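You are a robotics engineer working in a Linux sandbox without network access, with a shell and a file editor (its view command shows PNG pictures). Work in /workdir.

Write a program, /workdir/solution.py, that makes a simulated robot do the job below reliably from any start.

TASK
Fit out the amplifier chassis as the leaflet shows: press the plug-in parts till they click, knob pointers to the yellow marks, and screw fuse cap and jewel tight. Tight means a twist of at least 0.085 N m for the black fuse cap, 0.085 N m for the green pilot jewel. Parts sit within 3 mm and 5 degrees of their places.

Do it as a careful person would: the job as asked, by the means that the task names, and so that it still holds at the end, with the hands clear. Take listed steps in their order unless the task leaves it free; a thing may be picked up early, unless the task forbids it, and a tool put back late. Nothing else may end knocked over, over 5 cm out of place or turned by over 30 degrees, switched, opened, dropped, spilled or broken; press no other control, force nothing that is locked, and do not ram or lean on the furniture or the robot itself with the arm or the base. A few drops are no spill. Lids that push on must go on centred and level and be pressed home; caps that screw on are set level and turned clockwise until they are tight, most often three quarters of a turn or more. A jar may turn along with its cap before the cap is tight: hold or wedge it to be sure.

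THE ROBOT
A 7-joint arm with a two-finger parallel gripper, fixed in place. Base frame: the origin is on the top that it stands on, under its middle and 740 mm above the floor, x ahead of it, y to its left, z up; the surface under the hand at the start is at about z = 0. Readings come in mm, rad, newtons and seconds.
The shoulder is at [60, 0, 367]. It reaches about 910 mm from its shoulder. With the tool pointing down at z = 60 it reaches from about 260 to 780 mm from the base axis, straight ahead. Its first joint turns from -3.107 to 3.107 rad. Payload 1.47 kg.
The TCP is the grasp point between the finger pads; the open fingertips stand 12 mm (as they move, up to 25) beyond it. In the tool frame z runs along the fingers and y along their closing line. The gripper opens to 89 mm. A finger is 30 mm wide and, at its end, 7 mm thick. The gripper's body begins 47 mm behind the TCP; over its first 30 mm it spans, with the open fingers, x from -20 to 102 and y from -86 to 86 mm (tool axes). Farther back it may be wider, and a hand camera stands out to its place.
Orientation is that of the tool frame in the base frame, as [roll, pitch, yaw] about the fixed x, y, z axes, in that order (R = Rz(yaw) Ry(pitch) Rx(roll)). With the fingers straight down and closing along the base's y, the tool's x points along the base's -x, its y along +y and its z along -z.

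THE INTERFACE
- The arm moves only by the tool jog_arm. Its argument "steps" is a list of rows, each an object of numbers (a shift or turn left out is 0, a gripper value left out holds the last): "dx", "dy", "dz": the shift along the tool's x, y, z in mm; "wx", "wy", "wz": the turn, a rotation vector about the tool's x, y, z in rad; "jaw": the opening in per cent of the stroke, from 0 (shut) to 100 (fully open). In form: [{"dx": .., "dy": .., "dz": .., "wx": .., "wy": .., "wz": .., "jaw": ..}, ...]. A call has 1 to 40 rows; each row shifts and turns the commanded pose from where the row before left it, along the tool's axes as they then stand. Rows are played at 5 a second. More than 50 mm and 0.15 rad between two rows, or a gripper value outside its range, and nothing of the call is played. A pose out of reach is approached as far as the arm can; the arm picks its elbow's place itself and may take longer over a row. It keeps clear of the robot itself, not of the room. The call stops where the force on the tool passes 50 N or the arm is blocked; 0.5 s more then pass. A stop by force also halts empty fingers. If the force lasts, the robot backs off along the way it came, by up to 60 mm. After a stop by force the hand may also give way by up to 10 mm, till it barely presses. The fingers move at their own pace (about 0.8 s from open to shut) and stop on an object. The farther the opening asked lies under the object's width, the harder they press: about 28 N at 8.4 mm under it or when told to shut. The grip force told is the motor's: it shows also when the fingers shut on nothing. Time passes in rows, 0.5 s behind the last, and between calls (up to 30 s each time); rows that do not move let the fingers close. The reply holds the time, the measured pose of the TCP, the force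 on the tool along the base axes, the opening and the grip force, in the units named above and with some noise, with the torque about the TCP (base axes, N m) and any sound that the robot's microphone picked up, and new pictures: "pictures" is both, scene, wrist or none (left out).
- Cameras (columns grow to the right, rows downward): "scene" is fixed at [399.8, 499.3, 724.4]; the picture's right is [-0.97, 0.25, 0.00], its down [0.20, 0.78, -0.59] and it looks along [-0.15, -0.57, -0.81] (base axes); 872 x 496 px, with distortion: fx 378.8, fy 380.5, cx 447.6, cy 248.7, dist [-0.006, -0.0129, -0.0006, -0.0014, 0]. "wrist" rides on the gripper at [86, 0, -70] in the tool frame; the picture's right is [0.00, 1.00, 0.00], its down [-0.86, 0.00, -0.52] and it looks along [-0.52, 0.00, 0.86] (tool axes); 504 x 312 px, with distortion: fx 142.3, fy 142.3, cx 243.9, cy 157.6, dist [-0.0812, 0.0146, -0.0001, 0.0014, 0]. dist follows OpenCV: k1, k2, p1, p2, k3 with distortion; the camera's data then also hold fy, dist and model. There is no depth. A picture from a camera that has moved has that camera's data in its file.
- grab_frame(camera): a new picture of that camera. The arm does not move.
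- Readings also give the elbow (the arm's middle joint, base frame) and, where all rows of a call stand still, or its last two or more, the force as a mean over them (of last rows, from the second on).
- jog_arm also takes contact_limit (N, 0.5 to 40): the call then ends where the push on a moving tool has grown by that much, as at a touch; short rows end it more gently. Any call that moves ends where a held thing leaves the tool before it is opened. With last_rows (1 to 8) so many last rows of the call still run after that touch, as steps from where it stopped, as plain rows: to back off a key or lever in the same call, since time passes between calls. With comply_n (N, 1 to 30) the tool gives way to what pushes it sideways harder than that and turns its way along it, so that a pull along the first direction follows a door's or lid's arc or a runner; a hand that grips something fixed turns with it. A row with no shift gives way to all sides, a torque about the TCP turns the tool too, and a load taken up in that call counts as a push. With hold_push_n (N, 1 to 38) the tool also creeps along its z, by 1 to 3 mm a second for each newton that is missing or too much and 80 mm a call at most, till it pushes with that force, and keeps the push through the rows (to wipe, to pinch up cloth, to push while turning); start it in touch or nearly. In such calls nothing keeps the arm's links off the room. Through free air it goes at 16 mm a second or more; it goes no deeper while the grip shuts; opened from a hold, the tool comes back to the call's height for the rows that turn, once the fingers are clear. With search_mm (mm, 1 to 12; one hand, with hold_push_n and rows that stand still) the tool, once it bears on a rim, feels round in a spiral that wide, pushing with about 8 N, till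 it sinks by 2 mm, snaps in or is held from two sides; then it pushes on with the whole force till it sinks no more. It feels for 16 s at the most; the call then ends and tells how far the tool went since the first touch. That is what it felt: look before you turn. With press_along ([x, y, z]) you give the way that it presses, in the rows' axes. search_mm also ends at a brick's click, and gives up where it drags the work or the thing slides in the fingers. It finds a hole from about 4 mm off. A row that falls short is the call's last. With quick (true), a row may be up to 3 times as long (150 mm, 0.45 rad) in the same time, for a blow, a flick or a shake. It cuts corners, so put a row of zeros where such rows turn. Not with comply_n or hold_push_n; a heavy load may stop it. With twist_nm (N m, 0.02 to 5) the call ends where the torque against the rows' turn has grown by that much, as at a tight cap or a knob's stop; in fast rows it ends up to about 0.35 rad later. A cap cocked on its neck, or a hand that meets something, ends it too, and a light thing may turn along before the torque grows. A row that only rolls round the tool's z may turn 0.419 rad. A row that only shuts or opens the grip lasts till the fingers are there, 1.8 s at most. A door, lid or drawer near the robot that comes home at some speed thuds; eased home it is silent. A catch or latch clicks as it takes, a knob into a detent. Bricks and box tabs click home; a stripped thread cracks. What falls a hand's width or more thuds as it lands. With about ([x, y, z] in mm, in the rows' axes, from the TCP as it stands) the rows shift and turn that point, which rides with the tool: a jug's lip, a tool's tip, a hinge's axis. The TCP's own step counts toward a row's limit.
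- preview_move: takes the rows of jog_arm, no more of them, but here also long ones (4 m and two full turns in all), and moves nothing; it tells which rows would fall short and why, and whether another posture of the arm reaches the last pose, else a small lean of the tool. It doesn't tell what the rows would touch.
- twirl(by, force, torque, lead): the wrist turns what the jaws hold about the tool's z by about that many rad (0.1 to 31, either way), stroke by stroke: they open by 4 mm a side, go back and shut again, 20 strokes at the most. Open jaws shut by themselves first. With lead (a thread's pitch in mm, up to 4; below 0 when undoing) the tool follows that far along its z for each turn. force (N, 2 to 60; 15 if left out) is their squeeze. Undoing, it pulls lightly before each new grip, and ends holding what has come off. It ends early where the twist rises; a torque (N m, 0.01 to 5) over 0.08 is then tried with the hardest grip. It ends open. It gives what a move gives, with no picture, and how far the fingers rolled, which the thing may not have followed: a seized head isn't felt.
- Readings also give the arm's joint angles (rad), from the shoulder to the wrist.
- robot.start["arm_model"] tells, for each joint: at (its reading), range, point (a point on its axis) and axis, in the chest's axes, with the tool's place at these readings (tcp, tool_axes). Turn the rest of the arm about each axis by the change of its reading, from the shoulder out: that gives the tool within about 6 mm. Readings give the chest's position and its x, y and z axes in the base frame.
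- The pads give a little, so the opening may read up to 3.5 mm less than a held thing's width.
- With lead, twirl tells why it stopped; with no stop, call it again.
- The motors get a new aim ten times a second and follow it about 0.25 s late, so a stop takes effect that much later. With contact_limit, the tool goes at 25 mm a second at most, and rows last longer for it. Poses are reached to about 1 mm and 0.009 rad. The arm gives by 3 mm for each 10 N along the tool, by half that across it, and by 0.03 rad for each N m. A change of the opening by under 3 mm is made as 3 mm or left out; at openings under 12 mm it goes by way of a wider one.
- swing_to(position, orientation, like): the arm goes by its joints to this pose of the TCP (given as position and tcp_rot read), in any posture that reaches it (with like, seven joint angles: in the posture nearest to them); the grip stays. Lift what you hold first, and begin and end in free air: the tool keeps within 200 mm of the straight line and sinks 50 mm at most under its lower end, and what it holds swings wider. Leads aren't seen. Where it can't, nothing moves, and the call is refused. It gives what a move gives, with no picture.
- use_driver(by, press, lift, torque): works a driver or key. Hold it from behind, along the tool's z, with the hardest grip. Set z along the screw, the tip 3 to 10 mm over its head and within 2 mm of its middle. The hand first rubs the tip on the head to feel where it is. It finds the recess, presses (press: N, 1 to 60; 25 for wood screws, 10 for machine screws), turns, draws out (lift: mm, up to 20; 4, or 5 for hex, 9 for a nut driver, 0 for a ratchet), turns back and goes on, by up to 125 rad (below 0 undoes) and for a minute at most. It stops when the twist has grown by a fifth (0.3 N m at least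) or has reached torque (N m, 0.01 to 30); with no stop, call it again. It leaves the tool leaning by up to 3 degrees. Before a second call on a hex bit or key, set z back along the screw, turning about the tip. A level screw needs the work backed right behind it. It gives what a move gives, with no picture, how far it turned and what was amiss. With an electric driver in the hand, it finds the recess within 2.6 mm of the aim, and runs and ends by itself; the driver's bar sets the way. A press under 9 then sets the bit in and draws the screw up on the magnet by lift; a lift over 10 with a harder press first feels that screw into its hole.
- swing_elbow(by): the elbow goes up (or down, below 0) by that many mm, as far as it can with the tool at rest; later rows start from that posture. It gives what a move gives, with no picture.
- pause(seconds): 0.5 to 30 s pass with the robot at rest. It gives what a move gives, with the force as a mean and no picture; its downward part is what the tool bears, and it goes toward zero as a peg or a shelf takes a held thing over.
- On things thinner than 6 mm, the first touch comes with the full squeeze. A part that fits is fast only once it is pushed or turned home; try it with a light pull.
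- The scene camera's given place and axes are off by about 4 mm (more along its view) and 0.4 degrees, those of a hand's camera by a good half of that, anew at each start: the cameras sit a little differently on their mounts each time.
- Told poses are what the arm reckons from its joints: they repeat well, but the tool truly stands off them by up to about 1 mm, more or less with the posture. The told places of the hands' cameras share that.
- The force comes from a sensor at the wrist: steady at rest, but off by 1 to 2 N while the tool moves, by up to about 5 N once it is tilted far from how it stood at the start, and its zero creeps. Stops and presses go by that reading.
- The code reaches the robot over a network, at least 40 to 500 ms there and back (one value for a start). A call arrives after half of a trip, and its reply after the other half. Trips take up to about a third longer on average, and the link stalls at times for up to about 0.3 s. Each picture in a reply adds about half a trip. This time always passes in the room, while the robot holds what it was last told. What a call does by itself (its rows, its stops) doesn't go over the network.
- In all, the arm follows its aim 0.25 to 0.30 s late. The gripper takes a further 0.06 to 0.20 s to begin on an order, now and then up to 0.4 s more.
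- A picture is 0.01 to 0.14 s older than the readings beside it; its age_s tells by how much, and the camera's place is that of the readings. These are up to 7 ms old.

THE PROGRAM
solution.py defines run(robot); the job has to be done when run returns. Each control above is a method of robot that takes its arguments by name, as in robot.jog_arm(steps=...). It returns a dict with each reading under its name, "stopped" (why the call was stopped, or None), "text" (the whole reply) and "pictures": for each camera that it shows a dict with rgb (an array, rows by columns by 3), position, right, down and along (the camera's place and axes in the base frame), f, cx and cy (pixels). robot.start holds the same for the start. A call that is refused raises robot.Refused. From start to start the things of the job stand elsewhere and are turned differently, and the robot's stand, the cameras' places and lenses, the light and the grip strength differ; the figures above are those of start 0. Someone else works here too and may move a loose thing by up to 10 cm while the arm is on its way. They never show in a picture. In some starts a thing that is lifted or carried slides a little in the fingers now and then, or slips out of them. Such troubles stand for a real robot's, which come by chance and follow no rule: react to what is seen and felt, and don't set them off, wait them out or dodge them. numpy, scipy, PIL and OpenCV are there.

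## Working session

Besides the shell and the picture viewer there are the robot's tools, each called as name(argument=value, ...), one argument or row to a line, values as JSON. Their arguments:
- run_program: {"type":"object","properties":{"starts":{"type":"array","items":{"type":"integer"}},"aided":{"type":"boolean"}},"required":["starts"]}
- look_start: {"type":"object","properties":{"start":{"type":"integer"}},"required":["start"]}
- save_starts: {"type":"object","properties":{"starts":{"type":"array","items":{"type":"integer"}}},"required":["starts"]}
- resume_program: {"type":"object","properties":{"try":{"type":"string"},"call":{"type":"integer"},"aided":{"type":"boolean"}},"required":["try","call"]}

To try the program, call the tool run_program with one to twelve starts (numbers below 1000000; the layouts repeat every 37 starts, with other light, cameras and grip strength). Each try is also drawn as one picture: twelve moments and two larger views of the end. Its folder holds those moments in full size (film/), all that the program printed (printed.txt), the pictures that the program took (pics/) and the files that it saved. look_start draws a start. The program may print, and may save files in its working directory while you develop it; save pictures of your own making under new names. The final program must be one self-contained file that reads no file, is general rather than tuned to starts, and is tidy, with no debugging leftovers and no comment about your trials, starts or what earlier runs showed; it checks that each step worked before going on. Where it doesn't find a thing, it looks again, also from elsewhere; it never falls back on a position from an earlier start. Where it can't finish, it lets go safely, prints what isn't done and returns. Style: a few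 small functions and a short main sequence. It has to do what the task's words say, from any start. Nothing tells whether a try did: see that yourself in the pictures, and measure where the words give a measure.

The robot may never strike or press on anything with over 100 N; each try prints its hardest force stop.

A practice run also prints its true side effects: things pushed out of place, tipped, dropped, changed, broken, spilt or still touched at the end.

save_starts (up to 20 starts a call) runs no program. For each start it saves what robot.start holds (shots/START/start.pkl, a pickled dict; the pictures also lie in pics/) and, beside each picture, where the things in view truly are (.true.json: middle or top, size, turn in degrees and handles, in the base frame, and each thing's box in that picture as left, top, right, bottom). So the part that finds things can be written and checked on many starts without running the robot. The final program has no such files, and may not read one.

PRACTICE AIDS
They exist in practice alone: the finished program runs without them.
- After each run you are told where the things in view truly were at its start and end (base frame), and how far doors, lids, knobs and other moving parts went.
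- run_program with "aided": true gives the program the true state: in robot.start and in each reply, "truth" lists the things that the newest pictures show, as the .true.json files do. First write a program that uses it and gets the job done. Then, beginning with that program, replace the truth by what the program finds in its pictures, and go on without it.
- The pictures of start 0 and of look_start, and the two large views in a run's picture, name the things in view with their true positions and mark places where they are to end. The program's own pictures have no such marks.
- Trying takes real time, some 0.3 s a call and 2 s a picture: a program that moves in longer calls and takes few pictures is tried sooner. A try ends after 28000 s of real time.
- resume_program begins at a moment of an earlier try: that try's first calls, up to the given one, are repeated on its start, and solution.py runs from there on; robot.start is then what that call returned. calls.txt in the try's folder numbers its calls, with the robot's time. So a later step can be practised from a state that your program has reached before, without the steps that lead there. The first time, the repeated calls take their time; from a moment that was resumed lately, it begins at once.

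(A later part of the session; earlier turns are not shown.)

```bash
cd /workdir; cat src/a_geom.py src/b_arm.py
```

```text
import functools

import cv2
import numpy as np
from scipy.optimize import least_squares
from scipy.spatial.transform import Rotation

# ---------------------------------------------------------------- geometry

UP, SKEW = np.array([0.0, 0.0, 1.0]), np.array([0.61, 0.53, 0.59])


def vec(*values):
    return np.array(values, float)


def norm(v):
    return np.sqrt(dot(v, v))


def dot(a, b):
    return np.einsum("...i,...i->...", a, b)


def unit(v):
    return v / np.maximum(norm(v), 1e-9)[..., None]


def wrap(angle):
    return (angle + np.pi) % (2 * np.pi) - np.pi


def heading(angle):
    """The level unit vector at this angle from the base's x."""
    return np.stack([np.cos(angle), np.sin(angle), np.zeros(np.shape(angle))], -1)


def turn(axis, angle):
    """Rotation matrices about x, y or z (axis 0, 1 or 2)."""
    j, k = (axis + 1) % 3, (axis + 2) % 3
    R = np.zeros(np.shape(angle) + (3, 3))
    R[..., axis, axis] = 1
    R[..., j, j] = R[..., k, k] = np.cos(angle)
    R[..., k, j], R[..., j, k] = np.sin(angle), -np.sin(angle)
    return R


def frame(z, x):
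    """Rotation matrices with this z axis and an x axis as near as can be to x."""
    z = unit(z)
    x = unit(x - z * dot(x, z)[..., None])
    return np.stack(np.broadcast_arrays(x, np.cross(z, x), z), -1)


def rotvec(R):
    return Rotation.from_matrix(R).as_rotvec()


def rotation(v):
    return Rotation.from_rotvec(v).as_matrix()


def angle_between(a, b):
    return np.arctan2(norm(np.cross(a, b)), dot(a, b))


def grid(*axes):
    """All combinations of the values, one column for each axis."""
    return np.stack(np.meshgrid(*axes, indexing="ij"), -1).reshape(-1, len(axes)).astype(float)


def climb(score, starts, spread, rounds=10, tries=24):
    """Moves each row of starts to where score is highest nearby. Gives the rows and their scores."""
    x, rng = starts, np.random.default_rng(0)
    for shrink in np.geomspace(1, 0.08, rounds):
        steps = shrink * spread * rng.normal(size=(len(x), tries // 2, x.shape[1]))
        trials = x[:, None] + np.concatenate([steps, -steps, 0 * steps[:, :1]], 1)
        scores = score(trials)
        best = np.take_along_axis(trials, np.argsort(-scores)[:, :4, None], 1)
        x = vec(0.5, 0.25, 0.15, 0.1) @ best
    return x, score(x[:, None])[:, 0]


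class Place:
    """A level frame on the table."""

    def __init__(self, x, y, yaw):
        self.pose, self.R = vec(x, y, yaw), turn(2, yaw)

    def at(self, *local):
        return self.put(vec(*local))

    def put(self, points):
        return vec(*self.pose[:2], 0) + points @ self.R.T

    def take(self, points):
        return (points - vec(*self.pose[:2], 0)) @ self.R

    def box(self, centre, half):
        return Box(self.at(*centre), half, self.R)


class Box:
    def __init__(self, centre, half, R=np.eye(3)):
        self.centre, self.half, self.R = np.asarray(centre, float), np.asarray(half, float), R

    def distance(self, points):
        d = np.abs((points - self.centre) @ self.R) - self.half
        return norm(np.maximum(d, 0)) + np.minimum(d.max(-1), 0)

    def hull(self):
        return self.centre + (grid(*[np.linspace(-1, 1, 9)] * 3) * self.half) @ self.R.T


class Cylinder:
    def __init__(self, foot, axis, length, radius):
        self.centre, self.axis = foot + axis * length / 2, axis
        self.half = vec(radius, length / 2)

    def distance(self, points):
        offset = points - self.centre
        along = offset @ self.axis
        a = np.sqrt(np.maximum(dot(offset, offset) - along ** 2, 0)) - self.half[0]
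        b = np.abs(along) - self.half[1]
        return np.hypot(np.maximum(a, 0), np.maximum(b, 0)) + np.minimum(np.maximum(a, b), 0)

    def hull(self):
        rim = self.half[0] * heading(np.arange(16) * np.pi / 8) @ frame(self.axis, SKEW).T
        return self.centre + np.concatenate([rim - self.half[1] * self.axis, rim + self.half[1] * self.axis])


def clearance(balls, solids, far=40.0):
    """Least gap between sets of balls (..., n, [x, y, z, radius]) and the solids."""
    points, radii = balls[..., :3], balls[..., 3]
    gap = np.full(radii.shape, far)
    flat = points.reshape(-1, 3)
    low, high, reach = flat.min(0), flat.max(0), radii.max() + far
    for solid in solids:
        if norm(np.clip(solid.centre, low, high) - solid.centre) < norm(solid.half) + reach:
            gap = np.minimum(gap, solid.distance(points) - radii)
    return gap.min(-1)


def carried(balls, p, R):
    """Balls given in a frame, placed at the poses (p, R) of that frame."""
    points = p[..., None, :] + balls[:, :3] @ np.swapaxes(R, -1, -2)
    return np.concatenate([points, np.broadcast_to(balls[:, 3:], points.shape[:-1] + (1,))], -1)


# ---------------------------------------------------------------- the robot's shape and motion

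SHOULDER = vec(60, 0, 367)
UPPER_ARM, FOREARM, WRIST = vec(52.5, 0, 293), vec(-77.5, 0, 342.5), vec(-76, 0, 247)
STAND = [Box((5, 40, 85), (135, 170, 15)), Cylinder(vec(0, 0, 0), UP, 70, 110),
         Cylinder(vec(60, 0, 100), UP, 12, 64), Cylinder(vec(60, 0, 100), UP, 190, 48)]
TABLE = Box((0, 0, -50), (2000, 2000, 50))
POLE = Cylinder(vec(-100, 170, 100), UP, 900, 35)
FULL_OPENING = 88.9
PAD_WIDTH, PAD_LENGTH = 30.0, 37.0


def fingertip(opening):
    """How far the fingertips stand beyond the TCP."""
    return np.sqrt(55.0 ** 2 - (opening / 2 - 9) ** 2) - 30


def hand_balls(opening):
    """The gripper and its camera as balls in the tool frame."""
    y, z = opening / 2, fingertip(opening)
    finger = [grid(np.linspace(-12.5, 12.5, 5), [y + 3.5], z - 3.5 - vec(0, 6, 13, 21, 29, 37), [3.5]),
              grid([-4, 4], [y + 9.5], [z - 12], [4.5]), grid([-3, 3], [y + 12], [z - 21], [6]),
              grid([0], [y + 13], [z - 31], [9]), grid([-8, 8], [y + 11], [z - 47], [8]),
              grid([0], [y + 19], [z - 44], [9]), grid([0], [y + 26], [z - 59], [9]),
              grid([0], [0.75 * y + 46], [-40 - 0.72 * y], [11])]
    body = [grid([-10, 5, 19], np.linspace(-41, 41, 5), [-61], [13]),
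            grid([-7, 13], [-31, 0, 31], [-84, -110], [23]), grid([0], [-12, 12], [-135, -160], [40]),
            grid([-46], [-12, 12], [-97, -113], [16]), grid([93], [0], [-85], [20]),
            grid([66], [0], [-104], [12]), grid([0], [0], [-200, -240], [48])]
    finger = np.concatenate(finger)
    return np.concatenate([finger, finger * (1, -1, 1, 1)] + body)


def forward(q):
    """The tool's pose, and the arm's links as balls, at joint angles q."""
    R3 = turn(2, q[..., 0]) @ turn(1, q[..., 1]) @ turn(2, q[..., 2])
    R4 = R3 @ turn(1, q[..., 3])
    R6 = R4 @ turn(2, q[..., 4]) @ turn(1, q[..., 5])
    elbow = SHOULDER + R3 @ UPPER_ARM
    wrist = elbow + R4 @ FOREARM
    links = [carried(grid([0], [0], [-100], [62]), elbow, R3), carried(grid([0], [-45, 45], [0], [58]), elbow, R3),
             carried(grid([0], [0], [-260, -180, -100], [52]), wrist, R4),
             carried(grid([0], [-40, 40], [0], [50]), wrist, R6)]
    return wrist + R6 @ WRIST, R6 @ turn(2, q[..., 6] + np.pi), np.concatenate(links, -2)


def postures(p, R, limits, q7=np.linspace(-2.95, 2.95, 60)):
    """All joint angles that give this tool pose, over a range of angles of the last joint."""
    R6 = R @ turn(2, -q7 - np.pi)
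    span = p - R6 @ WRIST - SHOULDER
    d, l1, l2 = norm(span), norm(UPPER_ARM), norm(FOREARM)
    sx, sz = dot(span, R6[..., 0]), dot(span, R6[..., 2])
    with np.errstate(invalid="ignore"):
        q4 = np.arccos((d * d - l1 * l1 - l2 * l2) / (2 * l1 * l2))
        q4 += np.arctan2(UPPER_ARM[0], UPPER_ARM[2]) - np.arctan2(FOREARM[0], FOREARM[2])
        span4 = FOREARM + turn(1, -q4) @ UPPER_ARM
        spread = np.arccos(span4[:, 2] / np.hypot(sx, sz))
    found = []
    for side in (1, -1):
        q6 = wrap(-np.arctan2(sx, sz) - side * spread)
        R5 = R6 @ turn(1, -q6)
        q5 = wrap(np.arctan2(0, span4[:, 0]) - np.arctan2(dot(span, R5[..., 1]), dot(span, R5[..., 0])))
        R3 = R5 @ turn(2, -q5) @ turn(1, -q4)
        q1, q3 = np.arctan2(R3[:, 1, 2], R3[:, 0, 2]), np.arctan2(R3[:, 2, 1], -R3[:, 2, 0])
        q2 = np.arccos(np.clip(R3[:, 2, 2], -1, 1))
        found += [np.stack([q1, q2, q3, q4, q5, q6, q7], 1),
                  np.stack([wrap(q1 + np.pi), -q2, wrap(q3 + np.pi), q4, q5, q6, q7], 1)]
    q = np.concatenate(found)
    return q[((q > limits[0] + 0.06) & (q < limits[1] - 0.06)).all(1)]


def jacobian(q):
    """How the tool's place (in units of 300 mm) and turn follow from the joints."""
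    p, R, _ = forward(np.concatenate([q[..., None, :], q[..., None, :] + 1e-4 * np.eye(7)], -2))
    W = R[..., 1:, :, :] @ np.swapaxes(R[..., :1, :, :], -1, -2)
    spin = np.stack([W[..., 2, 1], W[..., 0, 2], W[..., 1, 0]], -1)
    return np.swapaxes(np.concatenate([(p[..., 1:, :] - p[..., :1, :]) / 300, spin], -1), -1, -2) / 1e-4


class Trouble(Exception):
    """A step did not go as planned."""


class Arm:
    def __init__(self, robot):
        self.robot = robot
        self.limits = np.array(robot.start["arm_model"]["range"]).T
        self.load = np.zeros((0, 4))
        self.note(robot.start)

    def note(self, reply):
        self.reply, self.q = reply, vec(*reply["joint angles"])
        self.p, self.R = vec(*reply["position"]), Rotation.from_euler("xyz", reply["tcp_rot"]).as_matrix()
        self.opening, self.force = reply["opening"], vec(*reply["contact_force"])
        return reply

    def jog(self, rows, **options):
        return self.note(self.robot.jog_arm(steps=rows, **options))

    def line(self, p, R=None, step=30.0, rest=0, **options):
        """Moves the tool straight to a pose, by step mm a row, and rests there for some rows."""
        R = self.R if R is None else R
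        spin = rotvec(self.R.T @ R)
        n = int(np.clip(np.ceil(max(norm(p - self.p) / step, norm(spin) / 0.12)), 1, 40 - rest))
        shifts = [(p - self.p) / n @ self.R @ rotation(spin * i / n) for i in range(n)]
        rows = [dict(zip(("dx", "dy", "dz", "wx", "wy", "wz"), map(float, [*s, *spin / n]))) for s in shifts]
        return self.jog(rows + [{}] * rest, **options)

    def jaws(self, opening):
        return self.jog([{"jaw": float(np.clip(100 * opening / FULL_OPENING, 0, 100))}])

    def body_clearance(self, q, solids, opening):
        """Gaps of the hand with its load, and of the links, to the solids and to the robot itself."""
        p, R, links = forward(q)
        hand = carried(np.concatenate([hand_balls(opening)[::2], hand_balls(opening)[-40:], self.load]), p, R)
        bulge = SHOULDER + (turn(2, q[..., :1]) @ vec(0, 30, -95))
        to_shoulder = (np.minimum(norm(hand[..., :3] - SHOULDER) - 85, norm(hand[..., :3] - bulge) - 106)
                       - hand[..., 3]).min(-1)
        to_forearm = (norm(hand[..., -40:, None, :3] - links[..., None, :5, :3])
                      - hand[..., -40:, None, 3] - links[..., None, :5, 3]).min((-1, -2))
        own = np.minimum(np.minimum(to_shoulder, to_forearm), clearance(hand, STAND + [POLE]))
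        return clearance(hand, solids + [TABLE]), np.minimum(clearance(links, solids + STAND + [POLE, TABLE]), own + 15)

    def posture_for(self, poses, solids, opening):
        """Joint angles at the first pose from which the arm can run through the others, and their cost."""
        path = [postures(*poses[0], self.limits)]
        if not len(path[0]):
            return None, np.inf
        cost = 0.12 * np.abs(path[0] - self.q).sum(1)
        for p, R in poses[1:]:
            nearby = postures(p, R, self.limits)
            if not len(nearby):
                return None, np.inf
            jump = norm(path[-1][:, None] - nearby)
            path.append(nearby[jump.argmin(1)])
            cost += jump.min(1) ** 2 + 10 * (jump.min(1) > 1.0)
        path = np.array(path)
        margin = np.minimum(path - self.limits[0], self.limits[1] - path).min((0, 2))
        weakest = np.linalg.svd(jacobian(path), compute_uv=False)[..., -1].min(0)
        gap = self.body_clearance(path, solids, opening)[1].min(0)
        elbow = forward(path)[2][..., 1:3, 2].mean((0, 2))
        cost += 4 * np.maximum(0.4 - margin, 0) + 20 * np.maximum(0.15 - weakest, 0) + (660 - elbow) / 200
        cost += (40 - gap) / 30 + 10 * (gap < 15)
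        return (path[0, cost.argmin()], cost.min()) if cost.min() < 10 else (None, np.inf)

    def route(self, goal, solids):
        """Joint waypoints to the goal along which nothing is touched, or None."""
        ends = self.body_clearance(np.array([self.q, goal]), solids, self.opening)
        t = np.linspace(0, 1, 13)[:, None]

        def free(a, b):
            q = a[..., None, :] + t * (b - a)[..., None, :]
            hand, links = self.body_clearance(q, solids, self.opening)
            away = np.minimum(norm(q - self.q), norm(q - goal))
            need = np.minimum(25, min(ends[0].min(), 10) - 1 + 40 * away)
            p, R, _ = forward(q)
            upturn = R[..., 2, 2].max(-1) - R[..., [0, -1], 2, 2].max(-1)
            stray = norm(p - p[..., :1, :] - t * (p[..., -1:, :] - p[..., :1, :])).max(-1)
            sink = np.minimum(p[..., 0, 2], p[..., -1, 2]) - p[..., 2].min(-1)
            return ((hand > need) & (links > min(ends[1].min() - 1, 25))).all(-1) & (stray < 170) & (sink < 40) & (upturn < 0.25) & (R[..., 2, 2].max(-1) < -0.1)

        if free(self.q, goal):
            return [goal]
        rng = np.random.default_rng(0)
        for spread in np.repeat([0.12, 0.25, 0.45, 0.7], 2):
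            for share in (vec(0.5), vec(0.2, 0.8), vec(0.05, 0.5, 0.95)):
                bend = spread * (rng.normal(size=(40, 1, 7)) + 0.4 * rng.normal(size=(40, len(share), 7)))
                vias = np.clip(self.q + share[:, None] * (goal - self.q) + bend, *(self.limits + [[0.1], [-0.1]]))
                ways = np.concatenate([np.tile(self.q, (40, 1, 1)), vias, np.tile(goal, (40, 1, 1))], 1)
                for i in range(len(share) + 1):
                    ways = ways[free(ways[:, i], ways[:, i + 1])] if len(ways) else ways
                if len(ways):
                    return list(min(ways, key=lambda way: norm(np.diff(way, axis=0)).sum())[1:])
        return None

    def swing(self, goal, solids):
        """Goes by the joints to the posture goal."""
        way = self.route(goal, solids)
        if way is None:
            raise Trouble("no free way for the arm")
        for q in way:
            p, R, _ = forward(q)
            try:
                self.note(self.robot.swing_to(position=p.tolist(), like=q.tolist(),
                                              orientation=Rotation.from_matrix(R).as_euler("xyz").tolist()))
            except self.robot.Refused as refusal:
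                raise Trouble(f"the arm refused: {refusal}") from None
            if self.reply["stopped"]:
                raise Trouble(f"the arm stopped: {self.reply['stopped']}")
```

```bash
cd /workdir; cat src/c_view.py src/d_chassis.py src/e_parts.py
```

```text
# ---------------------------------------------------------------- pictures


class View:
    """A picture with its camera. mount corrects the camera's given place and axes."""

    def __init__(self, picture, mount=np.zeros(6)):
        self.rgb = picture["rgb"].astype(np.uint8)
        self.told_p = vec(*picture["position"])
        self.told_R = Rotation.from_matrix(vec(picture["right"], picture["down"], picture["along"]).T).as_matrix()
        self.f, self.middle = vec(picture["f"], picture.get("fy", picture["f"])), vec(picture["cx"], picture["cy"])
        self.dist, self.size = vec(*picture["dist"]), vec(*self.rgb.shape[1::-1])
        self.clear = np.ones(self.rgb.shape[:2], np.uint8)
        self.remount(mount)

    def remount(self, mount):
        self.mount, self.p, self.R = mount, self.told_p + self.told_R @ mount[:3], self.told_R @ rotation(mount[3:])

    def project(self, points):
        """Columns and rows of points; points outside the field of view land outside the picture."""
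        local = (points - self.p.astype(points.dtype)) @ self.R.astype(points.dtype)
        depth = np.maximum(local[..., 2], 1e-3)
        x, y = local[..., 0] / depth, local[..., 1] / depth
        k1, k2, p1, p2, k3, fx, fy, cx, cy = np.r_[self.dist, self.f, self.middle].tolist()
        r2 = np.minimum(x * x + y * y, 1.3 * float(norm(self.size / 2 / self.f)) ** 2)
        gain = 1 + r2 * (k1 + r2 * (k2 + r2 * k3)) + 2 * (p1 * np.clip(y, -3, 3) + p2 * np.clip(x, -3, 3))
        return np.stack([(x * gain + p2 * r2) * fx + cx, (y * gain + p1 * r2) * fy + cy], -1)

    def pick(self, image, points):
        """Values of an image of this picture's size where the points show, zero outside it."""
        return sample(image, self.project(points))

    def outline(self, points, grow=0):
        """A mask of the pixels that the hull of the points covers, grown by some pixels."""
        mask = np.zeros_like(self.clear)
        ahead = points[unit(points - self.p) @ self.R[:, 2] > 0.15]
        if len(ahead) > 2:
            corners = cv2.convexHull(np.round(self.project(ahead)).astype(np.int32))
            cv2.fillConvexPoly(mask, corners, 1)
            if grow:
                cv2.polylines(mask, [corners], True, 1, 2 * grow)
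        return mask > 0

    def hide(self, balls):
        """Marks what these balls cover as not to be trusted."""
        for ball in balls[(balls[:, :3] - self.p) @ self.R[:, 2] > balls[:, 3]]:
            sight = frame(ball[:3] - self.p, self.R[:, 0])
            self.clear[self.outline(ball[:3] + (ball[3] + 2) * heading(np.arange(12) * np.pi / 6) @ sight.T)] = 0


def sample(image, pixels):
    flat = np.clip(pixels, -9, 9999).astype(np.float32).reshape(-1, 2)
    rows = np.concatenate([flat, np.zeros((1024 - len(flat) % 1024, 2), np.float32)]).reshape(-1, 1024, 2)
    values = cv2.remap(image, rows, None, cv2.INTER_LINEAR)
    return values.reshape((-1,) + image.shape[2:])[:len(flat)].reshape(pixels.shape[:-1] + image.shape[2:])


def sheet(xs, ys, z):
    """A level sheet of points, x growing to the right and y downward."""
    return np.stack(np.broadcast_arrays(xs, ys[:, None], z), -1)


def overhead(views, image_of, points):
    """What the views show at the points, the nearest view counting most."""
    total, weights = 0, 1e-12
    for view in views:
        pixels = view.project(points.astype(np.float32))
        weight = (sample(view.clear, pixels) * (200 / norm(points - view.p)) ** 10)[..., None]
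        total, weights = total + weight * sample(image_of(view), pixels), weights + weight
    return (total / weights).astype(np.float32)

# ---------------------------------------------------------------- the chassis

DECK = 52.0
PREAMPS = [(-155, -2), (-100, -2), (-45, -2)]
OUTPUTS, RECTIFIER = [(-68, 65), (-3, 65)], (64, 65)
CLAMPS, LINK = [(22, -4), (87, -4)], (152, -10)
SHAFTS, PILOT, FUSE = [(-155, -70), (-100, -70), (-45, -70), (10, -70)], (85, -70), (152, -70)


def ring(inner, outer):
    return lambda x, y: np.abs(np.hypot(x, y) - (inner + outer) / 2) < (outer - inner) / 2, outer + 3, outer + 3


def word(width):
    return lambda x, y: (np.abs(x) < width / 2) & (np.abs(y) < 2.25), width / 2 + 3, 5.25


ARROW = lambda x, y: (y < 3) & (np.abs(x) < (y + 6) / 2), 7.5, 7.5
MARKS = ([(vec(x, y, DECK + 7.3), ring(6.5, 13)) for x, y in PREAMPS]
         + [(vec(x, y, DECK + 12.6), ring(10, 17.5)) for x, y in OUTPUTS]
         + [(vec(x, y, DECK + 14), ring(15.7, 18.5)) for x, y in CLAMPS]
         + [(vec(x, y + 22.05, DECK), ARROW) for x, y in SHAFTS]
         + [(vec(x - 0.55, y - below, DECK), word(width)) for (x, y), below, width in zip(
             PREAMPS + OUTPUTS + [RECTIFIER, LINK] + SHAFTS + [PILOT, FUSE],
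             [22.9] * 3 + [24.95] * 3 + [21.3] + [21.05] * 6, (27, 27, 27, 26, 26, 31, 14, 17, 19, 28, 29, 18, 17))])


def rough_chassis(views):
    """The chassis' place from pictures taken high above it."""
    def traits(rgb):
        total = rgb.sum(-1) + 30
        return np.dstack([np.clip((rgb[..., 2] - rgb[..., 0]) / total + 0.12, -0.1, 0.1) * 5,
                          np.log(total) / 2]).astype(np.float32)

    drawing = np.full((64, 112, 3), (170, 110, 60), np.float32)
    x, y = np.meshgrid(4.0 * np.arange(112) - 222, 4.0 * np.arange(64) - 126)
    drawing[(np.abs(x) < 190) & (np.abs(y) < 100)] = (70, 80, 75)
    drawing[(np.abs(x) < 186) & (np.abs(y + 70) < 30) | (np.abs(np.abs(x) - 152) < 30) & (np.abs(y - 66) < 32)] = 45
    for centre, (inside, _, _) in MARKS[:5]:
        drawing[inside(x - centre[0], y - centre[1])] = (220, 205, 180)
    steps, best = np.arange(-520, 520, 4.0), (-1, None)
    for yaw in np.radians(np.arange(0, 180, 2.5)):
        axes = Place(*np.mean([view.p[:2] for view in views], 0), yaw)
        seen = traits(overhead(views, lambda view: view.rgb, axes.put(sheet(steps, steps, DECK + 4))))
        for flip in (0, 1):
            match = cv2.matchTemplate(seen, traits(np.rot90(drawing, 2 * flip)), cv2.TM_CCOEFF_NORMED)
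            row, column = np.unravel_index(match.argmax(), match.shape)
            if match.max() > best[0]:
                best = match.max(), Place(*axes.at(steps[column] + 222, steps[row] + 126, 0)[:2], yaw + flip * np.pi)
    return best[1]


def sight_mark(view, place, mark, reach):
    """The pixel at which a mark shows within reach mm of where it is expected, or None."""
    (centre, (inside, half_x, half_y)), n = mark, int(2 * reach)
    xs, ys = (np.arange(-int(2 * half) - n, int(2 * half) + n + 1) / 2 for half in (half_x, half_y))
    pixels = view.project(place.put(centre + sheet(xs, ys, 0)))
    blur = 0.8 / min(norm(pixels[0, 1] - pixels[0, 0]), norm(pixels[1, 0] - pixels[0, 0]))
    if blur > 3.6 or sample(view.clear, pixels[n:-n, n:-n]).min() < 1:
        return None
    pattern = cv2.GaussianBlur(inside(*np.meshgrid(xs, ys)).astype(np.float32), (0, 0), blur)[n:-n, n:-n]
    match = cv2.matchTemplate(sample(view.rgb[..., 0].astype(np.float32), pixels), pattern, cv2.TM_CCOEFF_NORMED)
    row, column = np.unravel_index(match.argmax(), match.shape)
    if not (0 < row < 2 * n and 0 < column < 2 * n and match.max() > 0.78):
        return None
    peak = [i - n + (a - c) / (a - 2 * b + c) / 2
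            for i, (a, b, c) in ((column, match[row, column - 1:column + 2]), (row, match[row - 1:row + 2, column]))]
    return view.project(place.put(centre + vec(*peak, 0) / 2))


def fit_chassis(views, place, reaches=(4, 2.5), calibrate=False):
    """The chassis' place from its marks, with the camera's mount if asked, and the number of marks that agree."""
    guess, mount, start = place.pose, views[0].mount, place.pose
    for reach in reaches:
        sights = [[(mark[0], pixel) for mark in MARKS
                   if (pixel := sight_mark(view, Place(*guess), mark, reach)) is not None] for view in views]
        if sum(map(len, sights)) < 3:
            return place, 0

        def misses(x):
            for view in views:
                view.remount(x[3:] if calibrate else mount)
            miss = [view.project(Place(*x[:3]).put(np.array([s[0] for s in seen]))) - [s[1] for s in seen]
                    for view, seen in zip(views, sights) if seen]
            return np.r_[(x[:3] - start) * (0.01, 0.01, 3), x[3:] * vec(0.1, 0.1, 0.1, 50, 50, 50)[:len(x) - 3],
                         np.concatenate(miss).ravel()]

        fit = least_squares(misses, np.r_[guess, views[0].mount] if calibrate else guess, loss="cauchy", f_scale=0.5,
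                            x_scale="jac")
        guess, miss = fit.x[:3], misses(fit.x)[len(fit.x):].reshape(-1, 2)
    return Place(*guess), int((norm(miss) < 0.8).sum())

# ---------------------------------------------------------------- the parts


class Kind:
    """A round part. profile runs from the middle of its foot to the middle of its top, as (height, radius, finish).
    grip is the stretch that may be held, tilt that of its axis when it lies, sunk its depth in a block's hole."""

    def __init__(self, name, profile, grip, width, tilt=90, sunk=0):
        self.name, self.grip, self.width, self.tilt, self.sunk = name, grip, width, np.radians(tilt), sunk
        self.corners = vec((0, 0), *(corner[:2] for corner in profile))
        self.finishes = np.array([list(FINISHES).index(corner[2]) for corner in profile])
        self.length, self.radius = self.corners.max(0)
        self.spans = [(a[0], b[0], max(a[1], b[1])) for a, b in zip(self.corners, self.corners[1:]) if b[0] > a[0]]
        heights = np.r_[self.corners[1:-1, 0], np.linspace(0.01, self.length - 0.01, 2 + int(self.length / 14))]
        radii = np.r_[self.corners[1:-1, 1], np.interp(heights[len(profile) - 1:], *self.corners.T)]
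        self.skin = (heading(np.arange(12) * np.pi / 6)[:, None] * radii[:, None]
                     + np.outer(heights - self.length / 2, UP)).reshape(-1, 3)

    @functools.cache
    def surface(self, count):
        """Points spread over the part as it shows from +x, measured from its middle, with their finishes and their
        normals, which are as long as the area that they stand for. Its edges are there as strips with the finish EDGE."""
        steps, t = np.diff(self.corners, axis=0), (np.arange(40) + 0.5) / 40
        line, slope = self.corners[:-1, None] + t[:, None] * steps[:, None], unit(steps)
        facing = np.where(np.abs(slope[:, 1]) < 0.3, 0.5, 1)
        area = np.cumsum(2 * np.pi * line[..., 1] * (facing * norm(steps))[:, None] / 40)
        piece, i = np.divmod(np.searchsorted(area, (np.arange(count) + 0.5) / count * area[-1]), 40)
        angle, cell = wrap(2.39996 * np.arange(count)) * facing[piece], area[-1] / count
        rows = [(*line[k, j], a, a, *slope[k] * cell, self.finishes[k]) for k, j, a in zip(piece, i, angle)]
        pitch = 1.3 * np.sqrt(cell)
        for height in np.arange(pitch / 2, self.length, pitch):
            radius = np.interp(height, *self.corners.T)
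            rows += [(height, radius, side * np.pi / 2, 0, EDGE_WIDTH * pitch, 0, EDGE) for side in (1, -1)]
        for k, (height, radius) in enumerate(self.corners[1:-1]):
            bend = slope[k, 1] * slope[k + 1, 0] - slope[k, 0] * slope[k + 1, 1]
            if bend > 0.75 or bend > -0.1 and self.finishes[k] != self.finishes[k + 1]:
                n = int(2 * np.pi * radius / pitch / 1.3) + 3
                normal = (slope[k] + slope[k + 1]) / (1 + max(slope[k] @ slope[k + 1], 0))
                rows += [(height, radius, a, a, *normal * EDGE_WIDTH * 2 * np.pi * radius / n, EDGE)
                         for a in np.arange(n) * 2 * np.pi / n]
        height, radius, angle, toward, outward, downward, finish = np.array(rows).T
        points = heading(angle) * radius[:, None] + np.outer(height - self.length / 2, UP)
        return np.float32(points), np.float32(heading(toward) * outward[:, None] - np.outer(downward, UP)), finish


# Each finish is a mixture of rows: share; paleness, hue, brightness and texture next to the table's wood; their spreads.
FINISHES = {
    "glass": [(0.5, 0.06, -0.06, -0.41, 0.9, 0.06, 0.023, 0.26, 0.35), (0.5, 0.24, -0.02, -0.35, 0.9, 0.09, 0.022, 0.22, 0.35)],
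    "getter": [(0.7, 0.11, -0.05, -0.4, 1.15, 0.09, 0.033, 0.22, 0.33), (0.3, 0.37, -0.02, 0, 1.3, 0.08, 0.02, 0.29, 0.33)],
    "pins": [(1, 0.21, 0.01, -0.25, 1, 0.11, 0.032, 0.26, 0.4)],
    "black": [(0.5, 0.07, -0.03, -0.84, 1.2, 0.11, 0.044, 0.28, 0.35), (0.5, 0.37, 0.01, -0.64, 0.75, 0.05, 0.02, 0.17, 0.45)],
    "hole": [(0.6, 0.37, -0.01, -0.21, 1.2, 0.08, 0.02, 0.37, 0.4), (0.4, 0.13, -0.02, -1.16, 1.5, 0.18, 0.054, 0.44, 0.45)],
    "metal": [(1, 0.38, -0.01, 0.39, 0.7, 0.11, 0.02, 0.23, 0.5)],
    "cream": [(0.6, 0.16, -0.06, 0.09, 0.8, 0.07, 0.02, 0.21, 0.35), (0.4, 0.33, -0.08, 0.59, 0.55, 0.04, 0.02, 0.08, 0.5)],
    "brown": [(1, -0.09, 0.16, -0.52, 0.85, 0.14, 0.058, 0.19, 0.4)],
    "red": [(1, -0.28, 0.48, -0.5, 1.1, 0.17, 0.18, 0.27, 0.5)],
    "blue": [(1, 0.72, 0.05, -0.5, 1.2, 0.22, 0.047, 0.3, 0.45)],
    "green": [(1, 0.28, -0.85, 0.06, 1.3, 0.13, 0.33, 0.2, 0.4)],
}
EDGE, EDGE_WIDTH = len(FINISHES), 4.0
WOOD = [(0.33, 0.02, 0, 0.05, -0.55, 0.05, 0.018, 0.07, 0.2), (0.26, 0.06, -0.08, 0.35, -0.65, 0.04, 0.018, 0.07, 0.2),
        (0.15, 0.05, -0.07, 0.24, 0.27, 0.05, 0.018, 0.11, 0.47), (0.13, -0.07, -0.04, -0.48, 0.51, 0.06, 0.033, 0.28, 0.51),
        (0.12, 0.05, 0.02, -0.14, 0.16, 0.06, 0.018, 0.12, 0.37), (0.01, 0.2, 0.02, 0.22, -0.4, 0.07, 0.018, 0.13, 0.3)]
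PAINT = [(0.55, 0.45, -0.04, -0.6, 0.37, 0.07, 0.031, 0.29, 0.54), (0.45, 0.6, -0.1, -0.2, -0.29, 0.04, 0.019, 0.15, 0.46)]

OUTPUT_VALVE = Kind("output valve", [(0, 9.5, "pins"), (12, 9.5, "pins"), (12, 16, "black"), (36, 16, "black"),
                                     (78, 15.3, "glass"), (88, 11, "getter"), (93, 0, "getter")], (14, 82), 31, sunk=12)
RECTIFIER_VALVE = Kind("rectifier valve", [(0, 9.5, "pins"), (12, 9.5, "pins"), (12, 16, "brown"), (36, 16, "brown"),
                                           (45, 14.5, "glass"), (66, 18.7, "glass"), (86, 14, "glass"),
                                           (95, 10, "getter"), (99, 0, "getter")], (55, 80), 37, tilt=86, sunk=12)
CAPACITOR = Kind("capacitor", [(0, 15, "black"), (62, 15, "blue"), (62, 12, "blue"), (62, 0, "metal")], (2, 62), 30)
PREAMP_VALVE = Kind("preamp valve", [(0, 6, "pins"), (7, 6, "pins"), (8, 10.5, "glass"), (46, 10.5, "glass"),
                                     (53, 7, "getter"), (59, 0, "getter")], (8, 50), 21, sunk=7)
CAN = Kind("screening can", [(0, 13, "hole"), (0, 14.4, "metal"), (64, 14.4, "metal"), (64, 6.3, "metal"),
                             (64, 0, "hole")], (2, 64), 29)
LINK_PLUG = Kind("link plug", [(0, 6, "pins"), (7, 6, "pins"), (7, 12, "red"), (25, 12, "red"), (25, 0, "red")],
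                 (7, 25), 24, sunk=7)
CARTRIDGE = Kind("fuse", [(0, 3.2, "metal"), (6, 3.2, "metal"), (26, 3, "cream"), (32, 3.2, "metal"), (32, 0, "metal")],
                 (0, 32), 6.5, sunk=13)
FUSE_CAP = Kind("fuse cap", [(0, 7.5, "hole"), (0, 10.3, "black"), (28, 10.3, "black"), (28, 0, "black")], (0, 28), 20.5)
BULB = Kind("pilot bulb", [(0, 4.5, "metal"), (12, 4.5, "metal"), (17, 5.4, "cream"), (22, 4, "cream"), (24, 0, "cream")],
            (12, 23), 11, sunk=12)
JEWEL = Kind("jewel", [(0, 10, "hole"), (0, 12.4, "metal"), (17, 12.4, "metal"), (22, 11, "green"), (27, 7, "green"),
                       (29, 0, "green")], (0, 20), 25)
KNOB = Kind("knob", [(0, 3.5, "hole"), (0, 14, "cream"), (3, 14, "cream"), (3, 11.3, "cream"), (19, 10.5, "cream"),
                     (19, 0, "cream")], (4, 19), 21.7, tilt=99)


class Part:
    def __init__(self, kind, middle, axis=UP):
        self.kind, self.middle, self.axis = kind, middle, axis

    def at(self, height):
        return self.middle + np.multiply.outer(height - self.kind.length / 2, self.axis)

    def solids(self):
        return [Cylinder(self.at(low), self.axis, high - low, radius) for low, high, radius in self.kind.spans]

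    def hull(self):
        return self.middle + self.kind.skin @ frame(self.axis, SKEW).T

    def balls(self):
        heights = np.linspace(0, self.kind.length, 5)
        return np.c_[self.at(heights), np.full(5, self.kind.radius)]
```

```bash
cd /workdir; cat src/f_bench.py src/g_sight.py src/g_plan.py
```

```text
# ---------------------------------------------------------------- the bench round the chassis

BLOCK_TOP, BLOCK_HALF = 18.0, vec(85, 125)
HOLES = [[(PREAMP_VALVE, x, 28, 7.5) for x in (-57, 0, 57)],
         [(OUTPUT_VALVE, -57, 92, 11), (OUTPUT_VALVE, 0, 92, 11), (RECTIFIER_VALVE, 57, 92, 11),
          (LINK_PLUG, -57, -33, 7.5), (CARTRIDGE, -57, -93, 4), (BULB, 0, -93, 5.3)]]


def tones(rgb):
    """Paleness, hue and brightness of colours."""
    return np.log(rgb + np.float32(8)) @ np.float32([[-0.6, 0.8, 0], [-0.2, -1.4, 1], [0.8, 0.6, 0]])


def disc(radius):
    return cv2.getStructuringElement(cv2.MORPH_ELLIPSE, (2 * radius + 1,) * 2)


class Heap:
    """A crumpled cloth, given by a mask of its footprint over a grid of 4 mm from corner."""

    def __init__(self, mask, place, corner):
        self.place, self.corner = place, corner
        self.map = 4 * (cv2.distanceTransform(1 - mask, cv2.DIST_L2, 5) - cv2.distanceTransform(mask, cv2.DIST_L2, 5))
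        cells = place.put(np.c_[12 * np.argwhere(mask[::3, ::3])[:, ::-1] + corner, np.full(mask[::3, ::3].sum(), 18)])
        self.balls = np.c_[cells, np.full(len(cells), 9)]
        self.centre, self.half = cells.mean(0), np.ptp(cells, axis=0) * 0.7 + 80 * UP

    def distance(self, points):
        cells = np.clip((self.place.take(points)[..., :2] - self.corner) / 4, 0, vec(*self.map.shape[::-1]) - 1)
        return np.maximum(sample(self.map, cells) + np.maximum(points[..., 2] - 30, 0) / 2, points[..., 2] - 105)


def fit_border(image, axes, corner, start, half, edges):
    """The place of a rectangle that is lighter than its surroundings in a map with 2 mm cells from corner.
    edges are the outward directions of the sides that count."""
    t = np.linspace(-0.97, 0.97, 40)[:, None]
    rim = np.concatenate([(edge + t * vec(-edge[1], edge[0])) * half for edge in vec(*edges)])
    outward = np.repeat(vec(*edges), len(t), 0)

    def contrast(poses, reach):
        R = turn(2, poses[..., 2])[..., :2, :2]
        values = [sample(image, (poses[..., None, :2] + (rim + k * outward) @ np.swapaxes(R, -1, -2) - corner) / 2)
                  for k in np.linspace(-reach, reach, 6)]
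        return np.tanh(sum(values[:3]) - sum(values[3:])).mean(-1)

    poses = vec(*start, 0) + grid([-20, 20], [-60, -20, 20, 60], [0])
    for reach in (25, 8, 3):
        poses, scores = climb(lambda x: contrast(x, reach), poses, vec(0.6, 0.6, 0.003) * reach)
    x, y, yaw = poses[scores.argmax()]
    return Place(*axes.at(x, y, 0)[:2], axes.pose[2] + yaw), scores.max()


def leaflet_solids(front):
    """The tent-shaped leaflet whose front edge lies along the x of this place."""
    lean = turn(0, np.radians(-29))
    return [Box(front.put(lean @ vec(0, 6, 152)), (218, 8, 155), front.R @ lean), front.box((0, 150, 55), (218, 88, 55))]


class Bench:
    """What stands on the table besides the parts: the chassis, two blocks, the leaflet and cloths."""

    def __init__(self, views, chassis):
        self.chassis, corner = chassis, vec(-680, -300)
        points = chassis.put(sheet(np.arange(corner[0], 680, 2), np.arange(corner[1], 460, 2), BLOCK_TOP))
        seen = overhead(views, lambda view: tones(view.rgb), points)
        self.wood = np.median(seen[40:230, np.r_[30:130, 550:650]].reshape(-1, 3), 0)
        pale, hue, bright = np.moveaxis(seen - self.wood, -1, 0)
        blocks = [fit_border(np.clip(-8 * hue, 0, 0.7) + bright, chassis, corner, (x, 20), BLOCK_HALF,
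                             [(1, 0), (-1, 0), (0, 1), (0, -1)]) for x in (-310, 310)]
        front = fit_border(3 * np.clip(pale, 0, 0.3), chassis, corner, (0, 220), vec(210, 8), [(1, 0), (-1, 0), (0, -1)])
        self.blocks, self.scores = [block[0] for block in blocks], [blocks[0][1], blocks[1][1], front[1]]
        self.front = Place(*front[0].at(0, -17, 0)[:2], front[0].pose[2])
        self.leaflet = leaflet_solids(self.front)
        self.body = [chassis.box((0, 0, DECK / 2), (190, 100, DECK / 2)), chassis.box((-151, 65, 74), (28, 29, 24)),
                     chassis.box((148, 65, 77), (35, 31, 25))]
        apart = clearance(np.dstack([points, 0 * pale])[::2, ::2, None], self.leaflet + self.body + STAND, 99) > 35
        mask = cv2.morphologyEx((apart & (pale[::2, ::2] > 0.2)).astype(np.uint8), cv2.MORPH_OPEN, disc(3))
        count, labels, stats, _ = cv2.connectedComponentsWithStats(mask)
        self.cloths = [Heap(cv2.morphologyEx(cv2.dilate(np.uint8(labels == i), disc(2)), cv2.MORPH_CLOSE, disc(8)), chassis, corner)
                       for i in range(1, count) if stats[i, 4] > 400]
        self.slabs = [block.box((0, 0, BLOCK_TOP / 2), (*BLOCK_HALF, BLOCK_TOP / 2)) for block in self.blocks]
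        self.holes = [(kind, block.at(x, y, BLOCK_TOP), radius)
                      for block, holes in zip(self.blocks, HOLES) for kind, x, y, radius in holes]
        self.sockets = [Cylinder(chassis.at(x, y, DECK), UP, height, radius) for places, height, radius in (
            (PREAMPS + [LINK], 8, 13), (OUTPUTS + [RECTIFIER], 13, 18), (CLAMPS, 14, 19), (SHAFTS, 17, 5),
            ([PILOT], 11, 11), ([FUSE], 18, 9)) for x, y in places]
        self.solids = self.body + self.slabs + self.leaflet + self.cloths
        self.ground = np.zeros((1000, 1000), np.float32)
        for solid in self.slabs + self.body + self.sockets:
            rim = solid.hull() - 1.5 * np.sign((solid.hull() - solid.centre) @ chassis.R) @ chassis.R.T
            corners = cv2.convexHull(np.int32(8 * (rim[:, :2] + 1000)))
            cv2.fillConvexPoly(self.ground, corners, solid.hull()[:, 2].max(), cv2.LINE_8, 4)

    def level(self, points):
        """The height of what lies under the points: table, block or chassis."""
        return sample(self.ground, (points[..., :2] + 1000) / 2)

# ---------------------------------------------------------------- finding parts

NEUTRAL, GRAIN = 128, 20.0
METAL, HOLE = list(FINISHES).index("metal"), list(FINISHES).index("hole")


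def likelihood(tone, mixture):
    total = np.float32(0)
    for share, *numbers in mixture:
        mean, spread = np.float32(numbers).reshape(2, -1)
        offset = (tone[..., :len(mean)] - mean) / spread
        total = total + np.float32(share / spread.prod()) / (1 + dot(offset, offset) / 8) ** 5
    return total


def relative_tones(view, bench):
    """The picture's tones next to those of the table's wood in the same light, with its texture and its edges."""
    tone = (tones(view.rgb) - bench.wood).astype(np.float32)
    pale, hue, bright = cv2.split(tone[::4, ::4])
    woody = np.float32((np.abs(pale) < 0.13) & (np.abs(hue + 0.04) < 0.08) & (bright > -1) & (view.clear[::4, ::4] > 0))
    light = [cv2.GaussianBlur(layer, (0, 0), 10) + 0.02 * layer.mean() for layer in (woody * (bright + 2.8 * hue), woody)]
    tone[..., 2] -= cv2.resize(light[0] / (light[1] + 1e-6), tone.shape[1::-1])
    smooth = cv2.GaussianBlur(tone, (0, 0), 0.7) * np.float32([1.5, 1, 1])
    slope = np.hypot(norm(cv2.Sobel(smooth, -1, 1, 0)), norm(cv2.Sobel(smooth, -1, 0, 1))) / 8 + 0.015
    edge = np.minimum(np.log(slope / 0.055), 1) + 1.5 * np.log(slope / cv2.GaussianBlur(slope, (0, 0), 2.5))
    return np.dstack([tone, np.log(cv2.GaussianBlur(slope, (0, 0), 1.5) / 0.055)]), edge


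def weigh(view, bench):
    """Notes for each pixel and finish how much likelier that finish is there than the background."""
    tone, edge = relative_tones(view, bench)
    chassis = np.uint8(np.any([view.outline(box.hull()) for box in bench.body], 0))
    background = likelihood(tone, WOOD) * (1 - cv2.erode(chassis, disc(3))) + likelihood(tone, PAINT) * cv2.dilate(chassis, disc(3))
    for _, centre, radius in bench.holes:
        hole = view.outline(Cylinder(centre, UP, 0, radius).hull(), 1)
        background[hole] += likelihood(tone[hole], FINISHES["hole"])
    ratios = [np.log((likelihood(tone, finish) + 0.04 * background + 2) / (background + 2)) for finish in FINISHES.values()]
    view.evidence = (NEUTRAL + GRAIN * np.minimum(ratios + [1.5 * edge], 4)).astype(np.uint8)
    for cloth in bench.cloths:
        view.hide(cloth.balls)
    view.clear[view.outline(np.concatenate([box.hull() for box in bench.leaflet]), 1)] = 0
    view.evidence[:, view.clear == 0] = NEUTRAL
    for socket in bench.sockets:
        view.evidence[:, view.outline(socket.hull(), 1)] = NEUTRAL
    view.evidence[:, [0, -1]] = view.evidence[:, :, [0, -1]] = NEUTRAL


def axis_of(poses):
    """The axes of poses (x, y, tilt, azimuth, ...)."""
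    return heading(poses[..., 3]) * np.sin(poses[..., 2:3]) + UP * np.cos(poses[..., 2:3])


def thinned(points, scores, apart, most):
    """Indices of the best points that keep apart from each other."""
    kept, left = [], np.argsort(-scores)
    while len(left) and len(kept) < most:
        kept.append(left[0])
        left = left[norm(points[left] - points[left[0]]) > apart]
    return np.array(kept, int)


class Search:
    """A search for parts in some views. What has been found is struck out of the evidence."""

    def __init__(self, views, bench):
        self.views, self.bench, self.layers = views, bench, [view.evidence.copy() for view in views]

    def strike(self, part):
        for view, layer in zip(self.views, self.layers):
            layer[:, view.outline(part.hull(), 2)] = NEUTRAL

    def says(self, points):
        """How much each view has a say about each point."""
        around, weights = points[:, None] + vec((9, 9, 9), (-9, -9, 9), (9, -9, 0), (-9, 9, 0)), []
        for view in self.views:
            sight = points[:, None] + unit(view.p - points)[:, None] * vec(12, 25, 45, 70, 100)[:, None]
            unhidden = (sight[..., 2] > self.bench.level(sight)).all(1)
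            weights.append(unhidden * view.pick(view.clear, around).mean(1) * (200 / np.maximum(norm(points - view.p), 200)) ** 2.5)
        weights = np.array(weights)
        weights *= weights > 0.22 * weights.max(0)
        return weights / (weights.sum(0) + 0.1)

    def evidence(self, points, finishes, weights):
        """The best that any of the finishes gets at the points, over all views."""
        return sum(weight * (view.pick(layer[finishes].max(0), points) / GRAIN - NEUTRAL / GRAIN)
                   for view, layer, weight in zip(self.views, self.layers, weights))

    def support(self, kind, middles, axes, weights, count):
        """The area over which the views agree with parts in these poses (sets, poses, 3), weighted by how well."""
        local, normals, finishes = kind.surface(count)
        upward = unit(normals)
        sunk = (axes[..., 2] > 0.99) & (middles[..., 2] - kind.length / 2 < self.bench.level(middles) - 3)
        shows = ~sunk[..., None] | (local[:, 2] + kind.length / 2 > kind.sunk)
        total = np.zeros(middles.shape[:-1])
        for view, layer, weight in zip(self.views, self.layers, weights):
            near = weight > 0
            if near.any():
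                R = np.float32(frame(axes[near], view.p - middles[near]))
                offsets = np.float32(view.p - middles[near])[..., None, :]
                toward = unit(offsets @ R - local)
                facing = np.maximum(dot(toward, normals), 0) * shows[near]
                mirrored = dot(2 * dot(toward, upward)[..., None] * upward - toward, R[..., None, 2, :])
                facing *= np.where(finishes == METAL, np.clip(1 + 2 * mirrored, 0.1, 1), 1)
                pixels = view.project(np.float32(middles[near])[..., None, :] + local @ np.swapaxes(R, -1, -2))
                pixels = np.clip(pixels, 0, np.float32(view.size - 1)) + np.float32(np.outer(finishes, (0, view.size[1])))
                values = sample(layer.reshape(-1, layer.shape[-1]), pixels) - np.float32(NEUTRAL)
                total[near] += weight[near, None] * dot(facing, values) / GRAIN
        return total

    def rested(self, kind, poses):
        """Middles and axes of parts in these poses (x, y, tilt, azimuth), let down until they touch."""
        axes, places = axis_of(poses), poses[..., :3] * (1, 1, 0)
        skin = np.float32(kind.skin) @ np.float32(np.swapaxes(frame(axes, np.cross(UP, heading(poses[..., 3]))), -1, -2))
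        return places + UP * (self.bench.level(np.float32(places)[..., None, :] + skin) - skin[..., 2]).max(-1)[..., None], axes

    def rate(self, part):
        weights = self.says(part.middle[None])
        part.score = self.support(part.kind, part.middle[None, None], part.axis[None, None], weights, 200)[0, 0]
        return part

    def candidates(self, kind, spots, most, count=70):
        """The likeliest poses of a kind of part at the spots."""
        def scores(poses, count):
            return self.support(kind, *self.rested(kind, poses), weights, count)

        weights = self.says(spots + UP * kind.radius)
        hint = np.max([self.evidence(spots + UP * z, kind.finishes[kind.finishes != HOLE], weights)
                       for z in (kind.radius, kind.length - 2)], 0)
        best = thinned(spots, hint, kind.radius / 2, 12 * most)
        ways = vec((0, 0), (np.pi, 0), *((kind.tilt, azimuth) for azimuth in np.arange(16) * np.pi / 8))
        poses, weights = np.dstack(np.broadcast_arrays(*spots[best, :2].T[..., None], *ways.T)), weights[:, best]
        score, poses = scores(poses, count // 2).ravel(), poses.reshape(-1, 4)
        poses = poses[thinned(np.c_[poses[:, :2], kind.length / 3 * axis_of(poses)], score, kind.length / 3, most)]
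        weights = self.says(self.rested(kind, poses)[0])
        poses, score = climb(lambda x: scores(x, count), poses, vec(4, 4, 0, 0.2), 7, 14)
        leaning, gain = climb(lambda x: scores(x, count), poses, vec(3, 3, 0.2, 0.25), 7, 16)
        better = gain > score + 0.15 * np.abs(score) + 100
        poses[better] = leaning[better]
        parts = [Part(kind, middle, axis) for middle, axis in zip(*self.rested(kind, poses))]
        parts += [Part(kind, centre + UP * (kind.length / 2 - kind.sunk)) for holder, centre, _ in self.bench.holes if holder is kind]
        return [self.rate(part) for part in parts]

    def find(self, wanted, area):
        """Finds parts of the wanted kinds, one for each entry, at the level points of area."""
        spots = area + UP * self.bench.level(area)[:, None]
        weights = self.says(spots + 10 * UP)
        busy = np.max([self.evidence(spots + UP * z, np.arange(EDGE), weights) for z in (4, 15, 28, 60)], 0)
        spots, wanted, found, options = spots[busy > 1], list(wanted), [], {}
        while wanted and len(spots):
            for kind in dict.fromkeys(wanted):
                if len(options.get(kind, ())) < 5 + wanted.count(kind):
                    options[kind] = self.candidates(kind, spots, 12 + 3 * wanted.count(kind))
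            best = max((part for kind in set(wanted) for part in options[kind]), key=lambda part: part.score)
            found.append(best)
            wanted.remove(best.kind)
            self.strike(best)
            for kind in set(wanted):
                options[kind] = [part if norm(part.middle - best.middle) > 110 else self.rate(part) for part in options[kind]
                                 if clearance(np.r_[part.middle, 0][None], best.solids()) > 2]
        return found

# ---------------------------------------------------------------- choosing grips

TRANSIT = 165.0


def grips(kind, leans):
    """Ways to hold an upright part whose foot is at the origin: TCP, tool axes, and how poor the hold is.
    lean is the angle between the fingers and the part's axis."""
    (low, high), tip = kind.grip, fingertip(kind.width)
    lean, flip, height, depth = grid(leans, [1, -1], np.linspace(low, high, 7), [-5, -2, 1, 4, 7, 11, 16]).T
    z = -np.stack([np.sin(lean), 0 * lean, np.cos(lean)], -1)
    R = frame(z, flip[:, None] * np.cross(vec(0, 1, 0), z))
    p = height[:, None] * UP + (depth - tip)[:, None] * z
    line = (np.arange(low, high + 0.1, 0.5)[:, None] * UP - p[:, None]) @ R
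    touch = (np.abs(line[..., 0]) < PAD_WIDTH / 2 - 1) & (np.abs(line[..., 2] - tip + PAD_LENGTH / 2) < PAD_LENGTH / 2 - 1)
    contact = touch.sum(1) / 2 / min(high - low, 28)
    inset = np.where(touch, np.minimum(PAD_WIDTH / 2 - np.abs(line[..., 0]), tip - line[..., 2]), 0).max(1)
    cost = 2 * np.maximum(1 - contact, 0) + 0.25 * np.maximum(8 - inset, 0)
    good = (contact > 0.3) & (inset > 2.4)
    return p[good], R[good], cost[good]


def hand_gap(p, R, opening, solids, back=25.0):
    """Clearance of the hand at poses, and on its way in: down from above, then along the fingers."""
    balls, gap = hand_balls(opening), np.full(len(p), 40.0)
    for retreat, rise in ((0, 0), (back / 2, 0), (back, 0), (back, 25), (back, 60)):
        live = gap > 0
        if live.any():
            shifted = p[live] - retreat * R[live, :, 2] + rise * UP
            gap[live] = np.minimum(gap[live], clearance(carried(balls, shifted, R[live]), solids))
    return gap


def over(p, R, opening, load=np.zeros((0, 4))):
    """The pose straight above at which the hand and its load pass over everything on the table."""
    balls = carried(np.concatenate([hand_balls(opening), load]), p, R)
    return p + UP * max(TRANSIT - (balls[:, 2] - balls[:, 3]).min(), 20), R
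```

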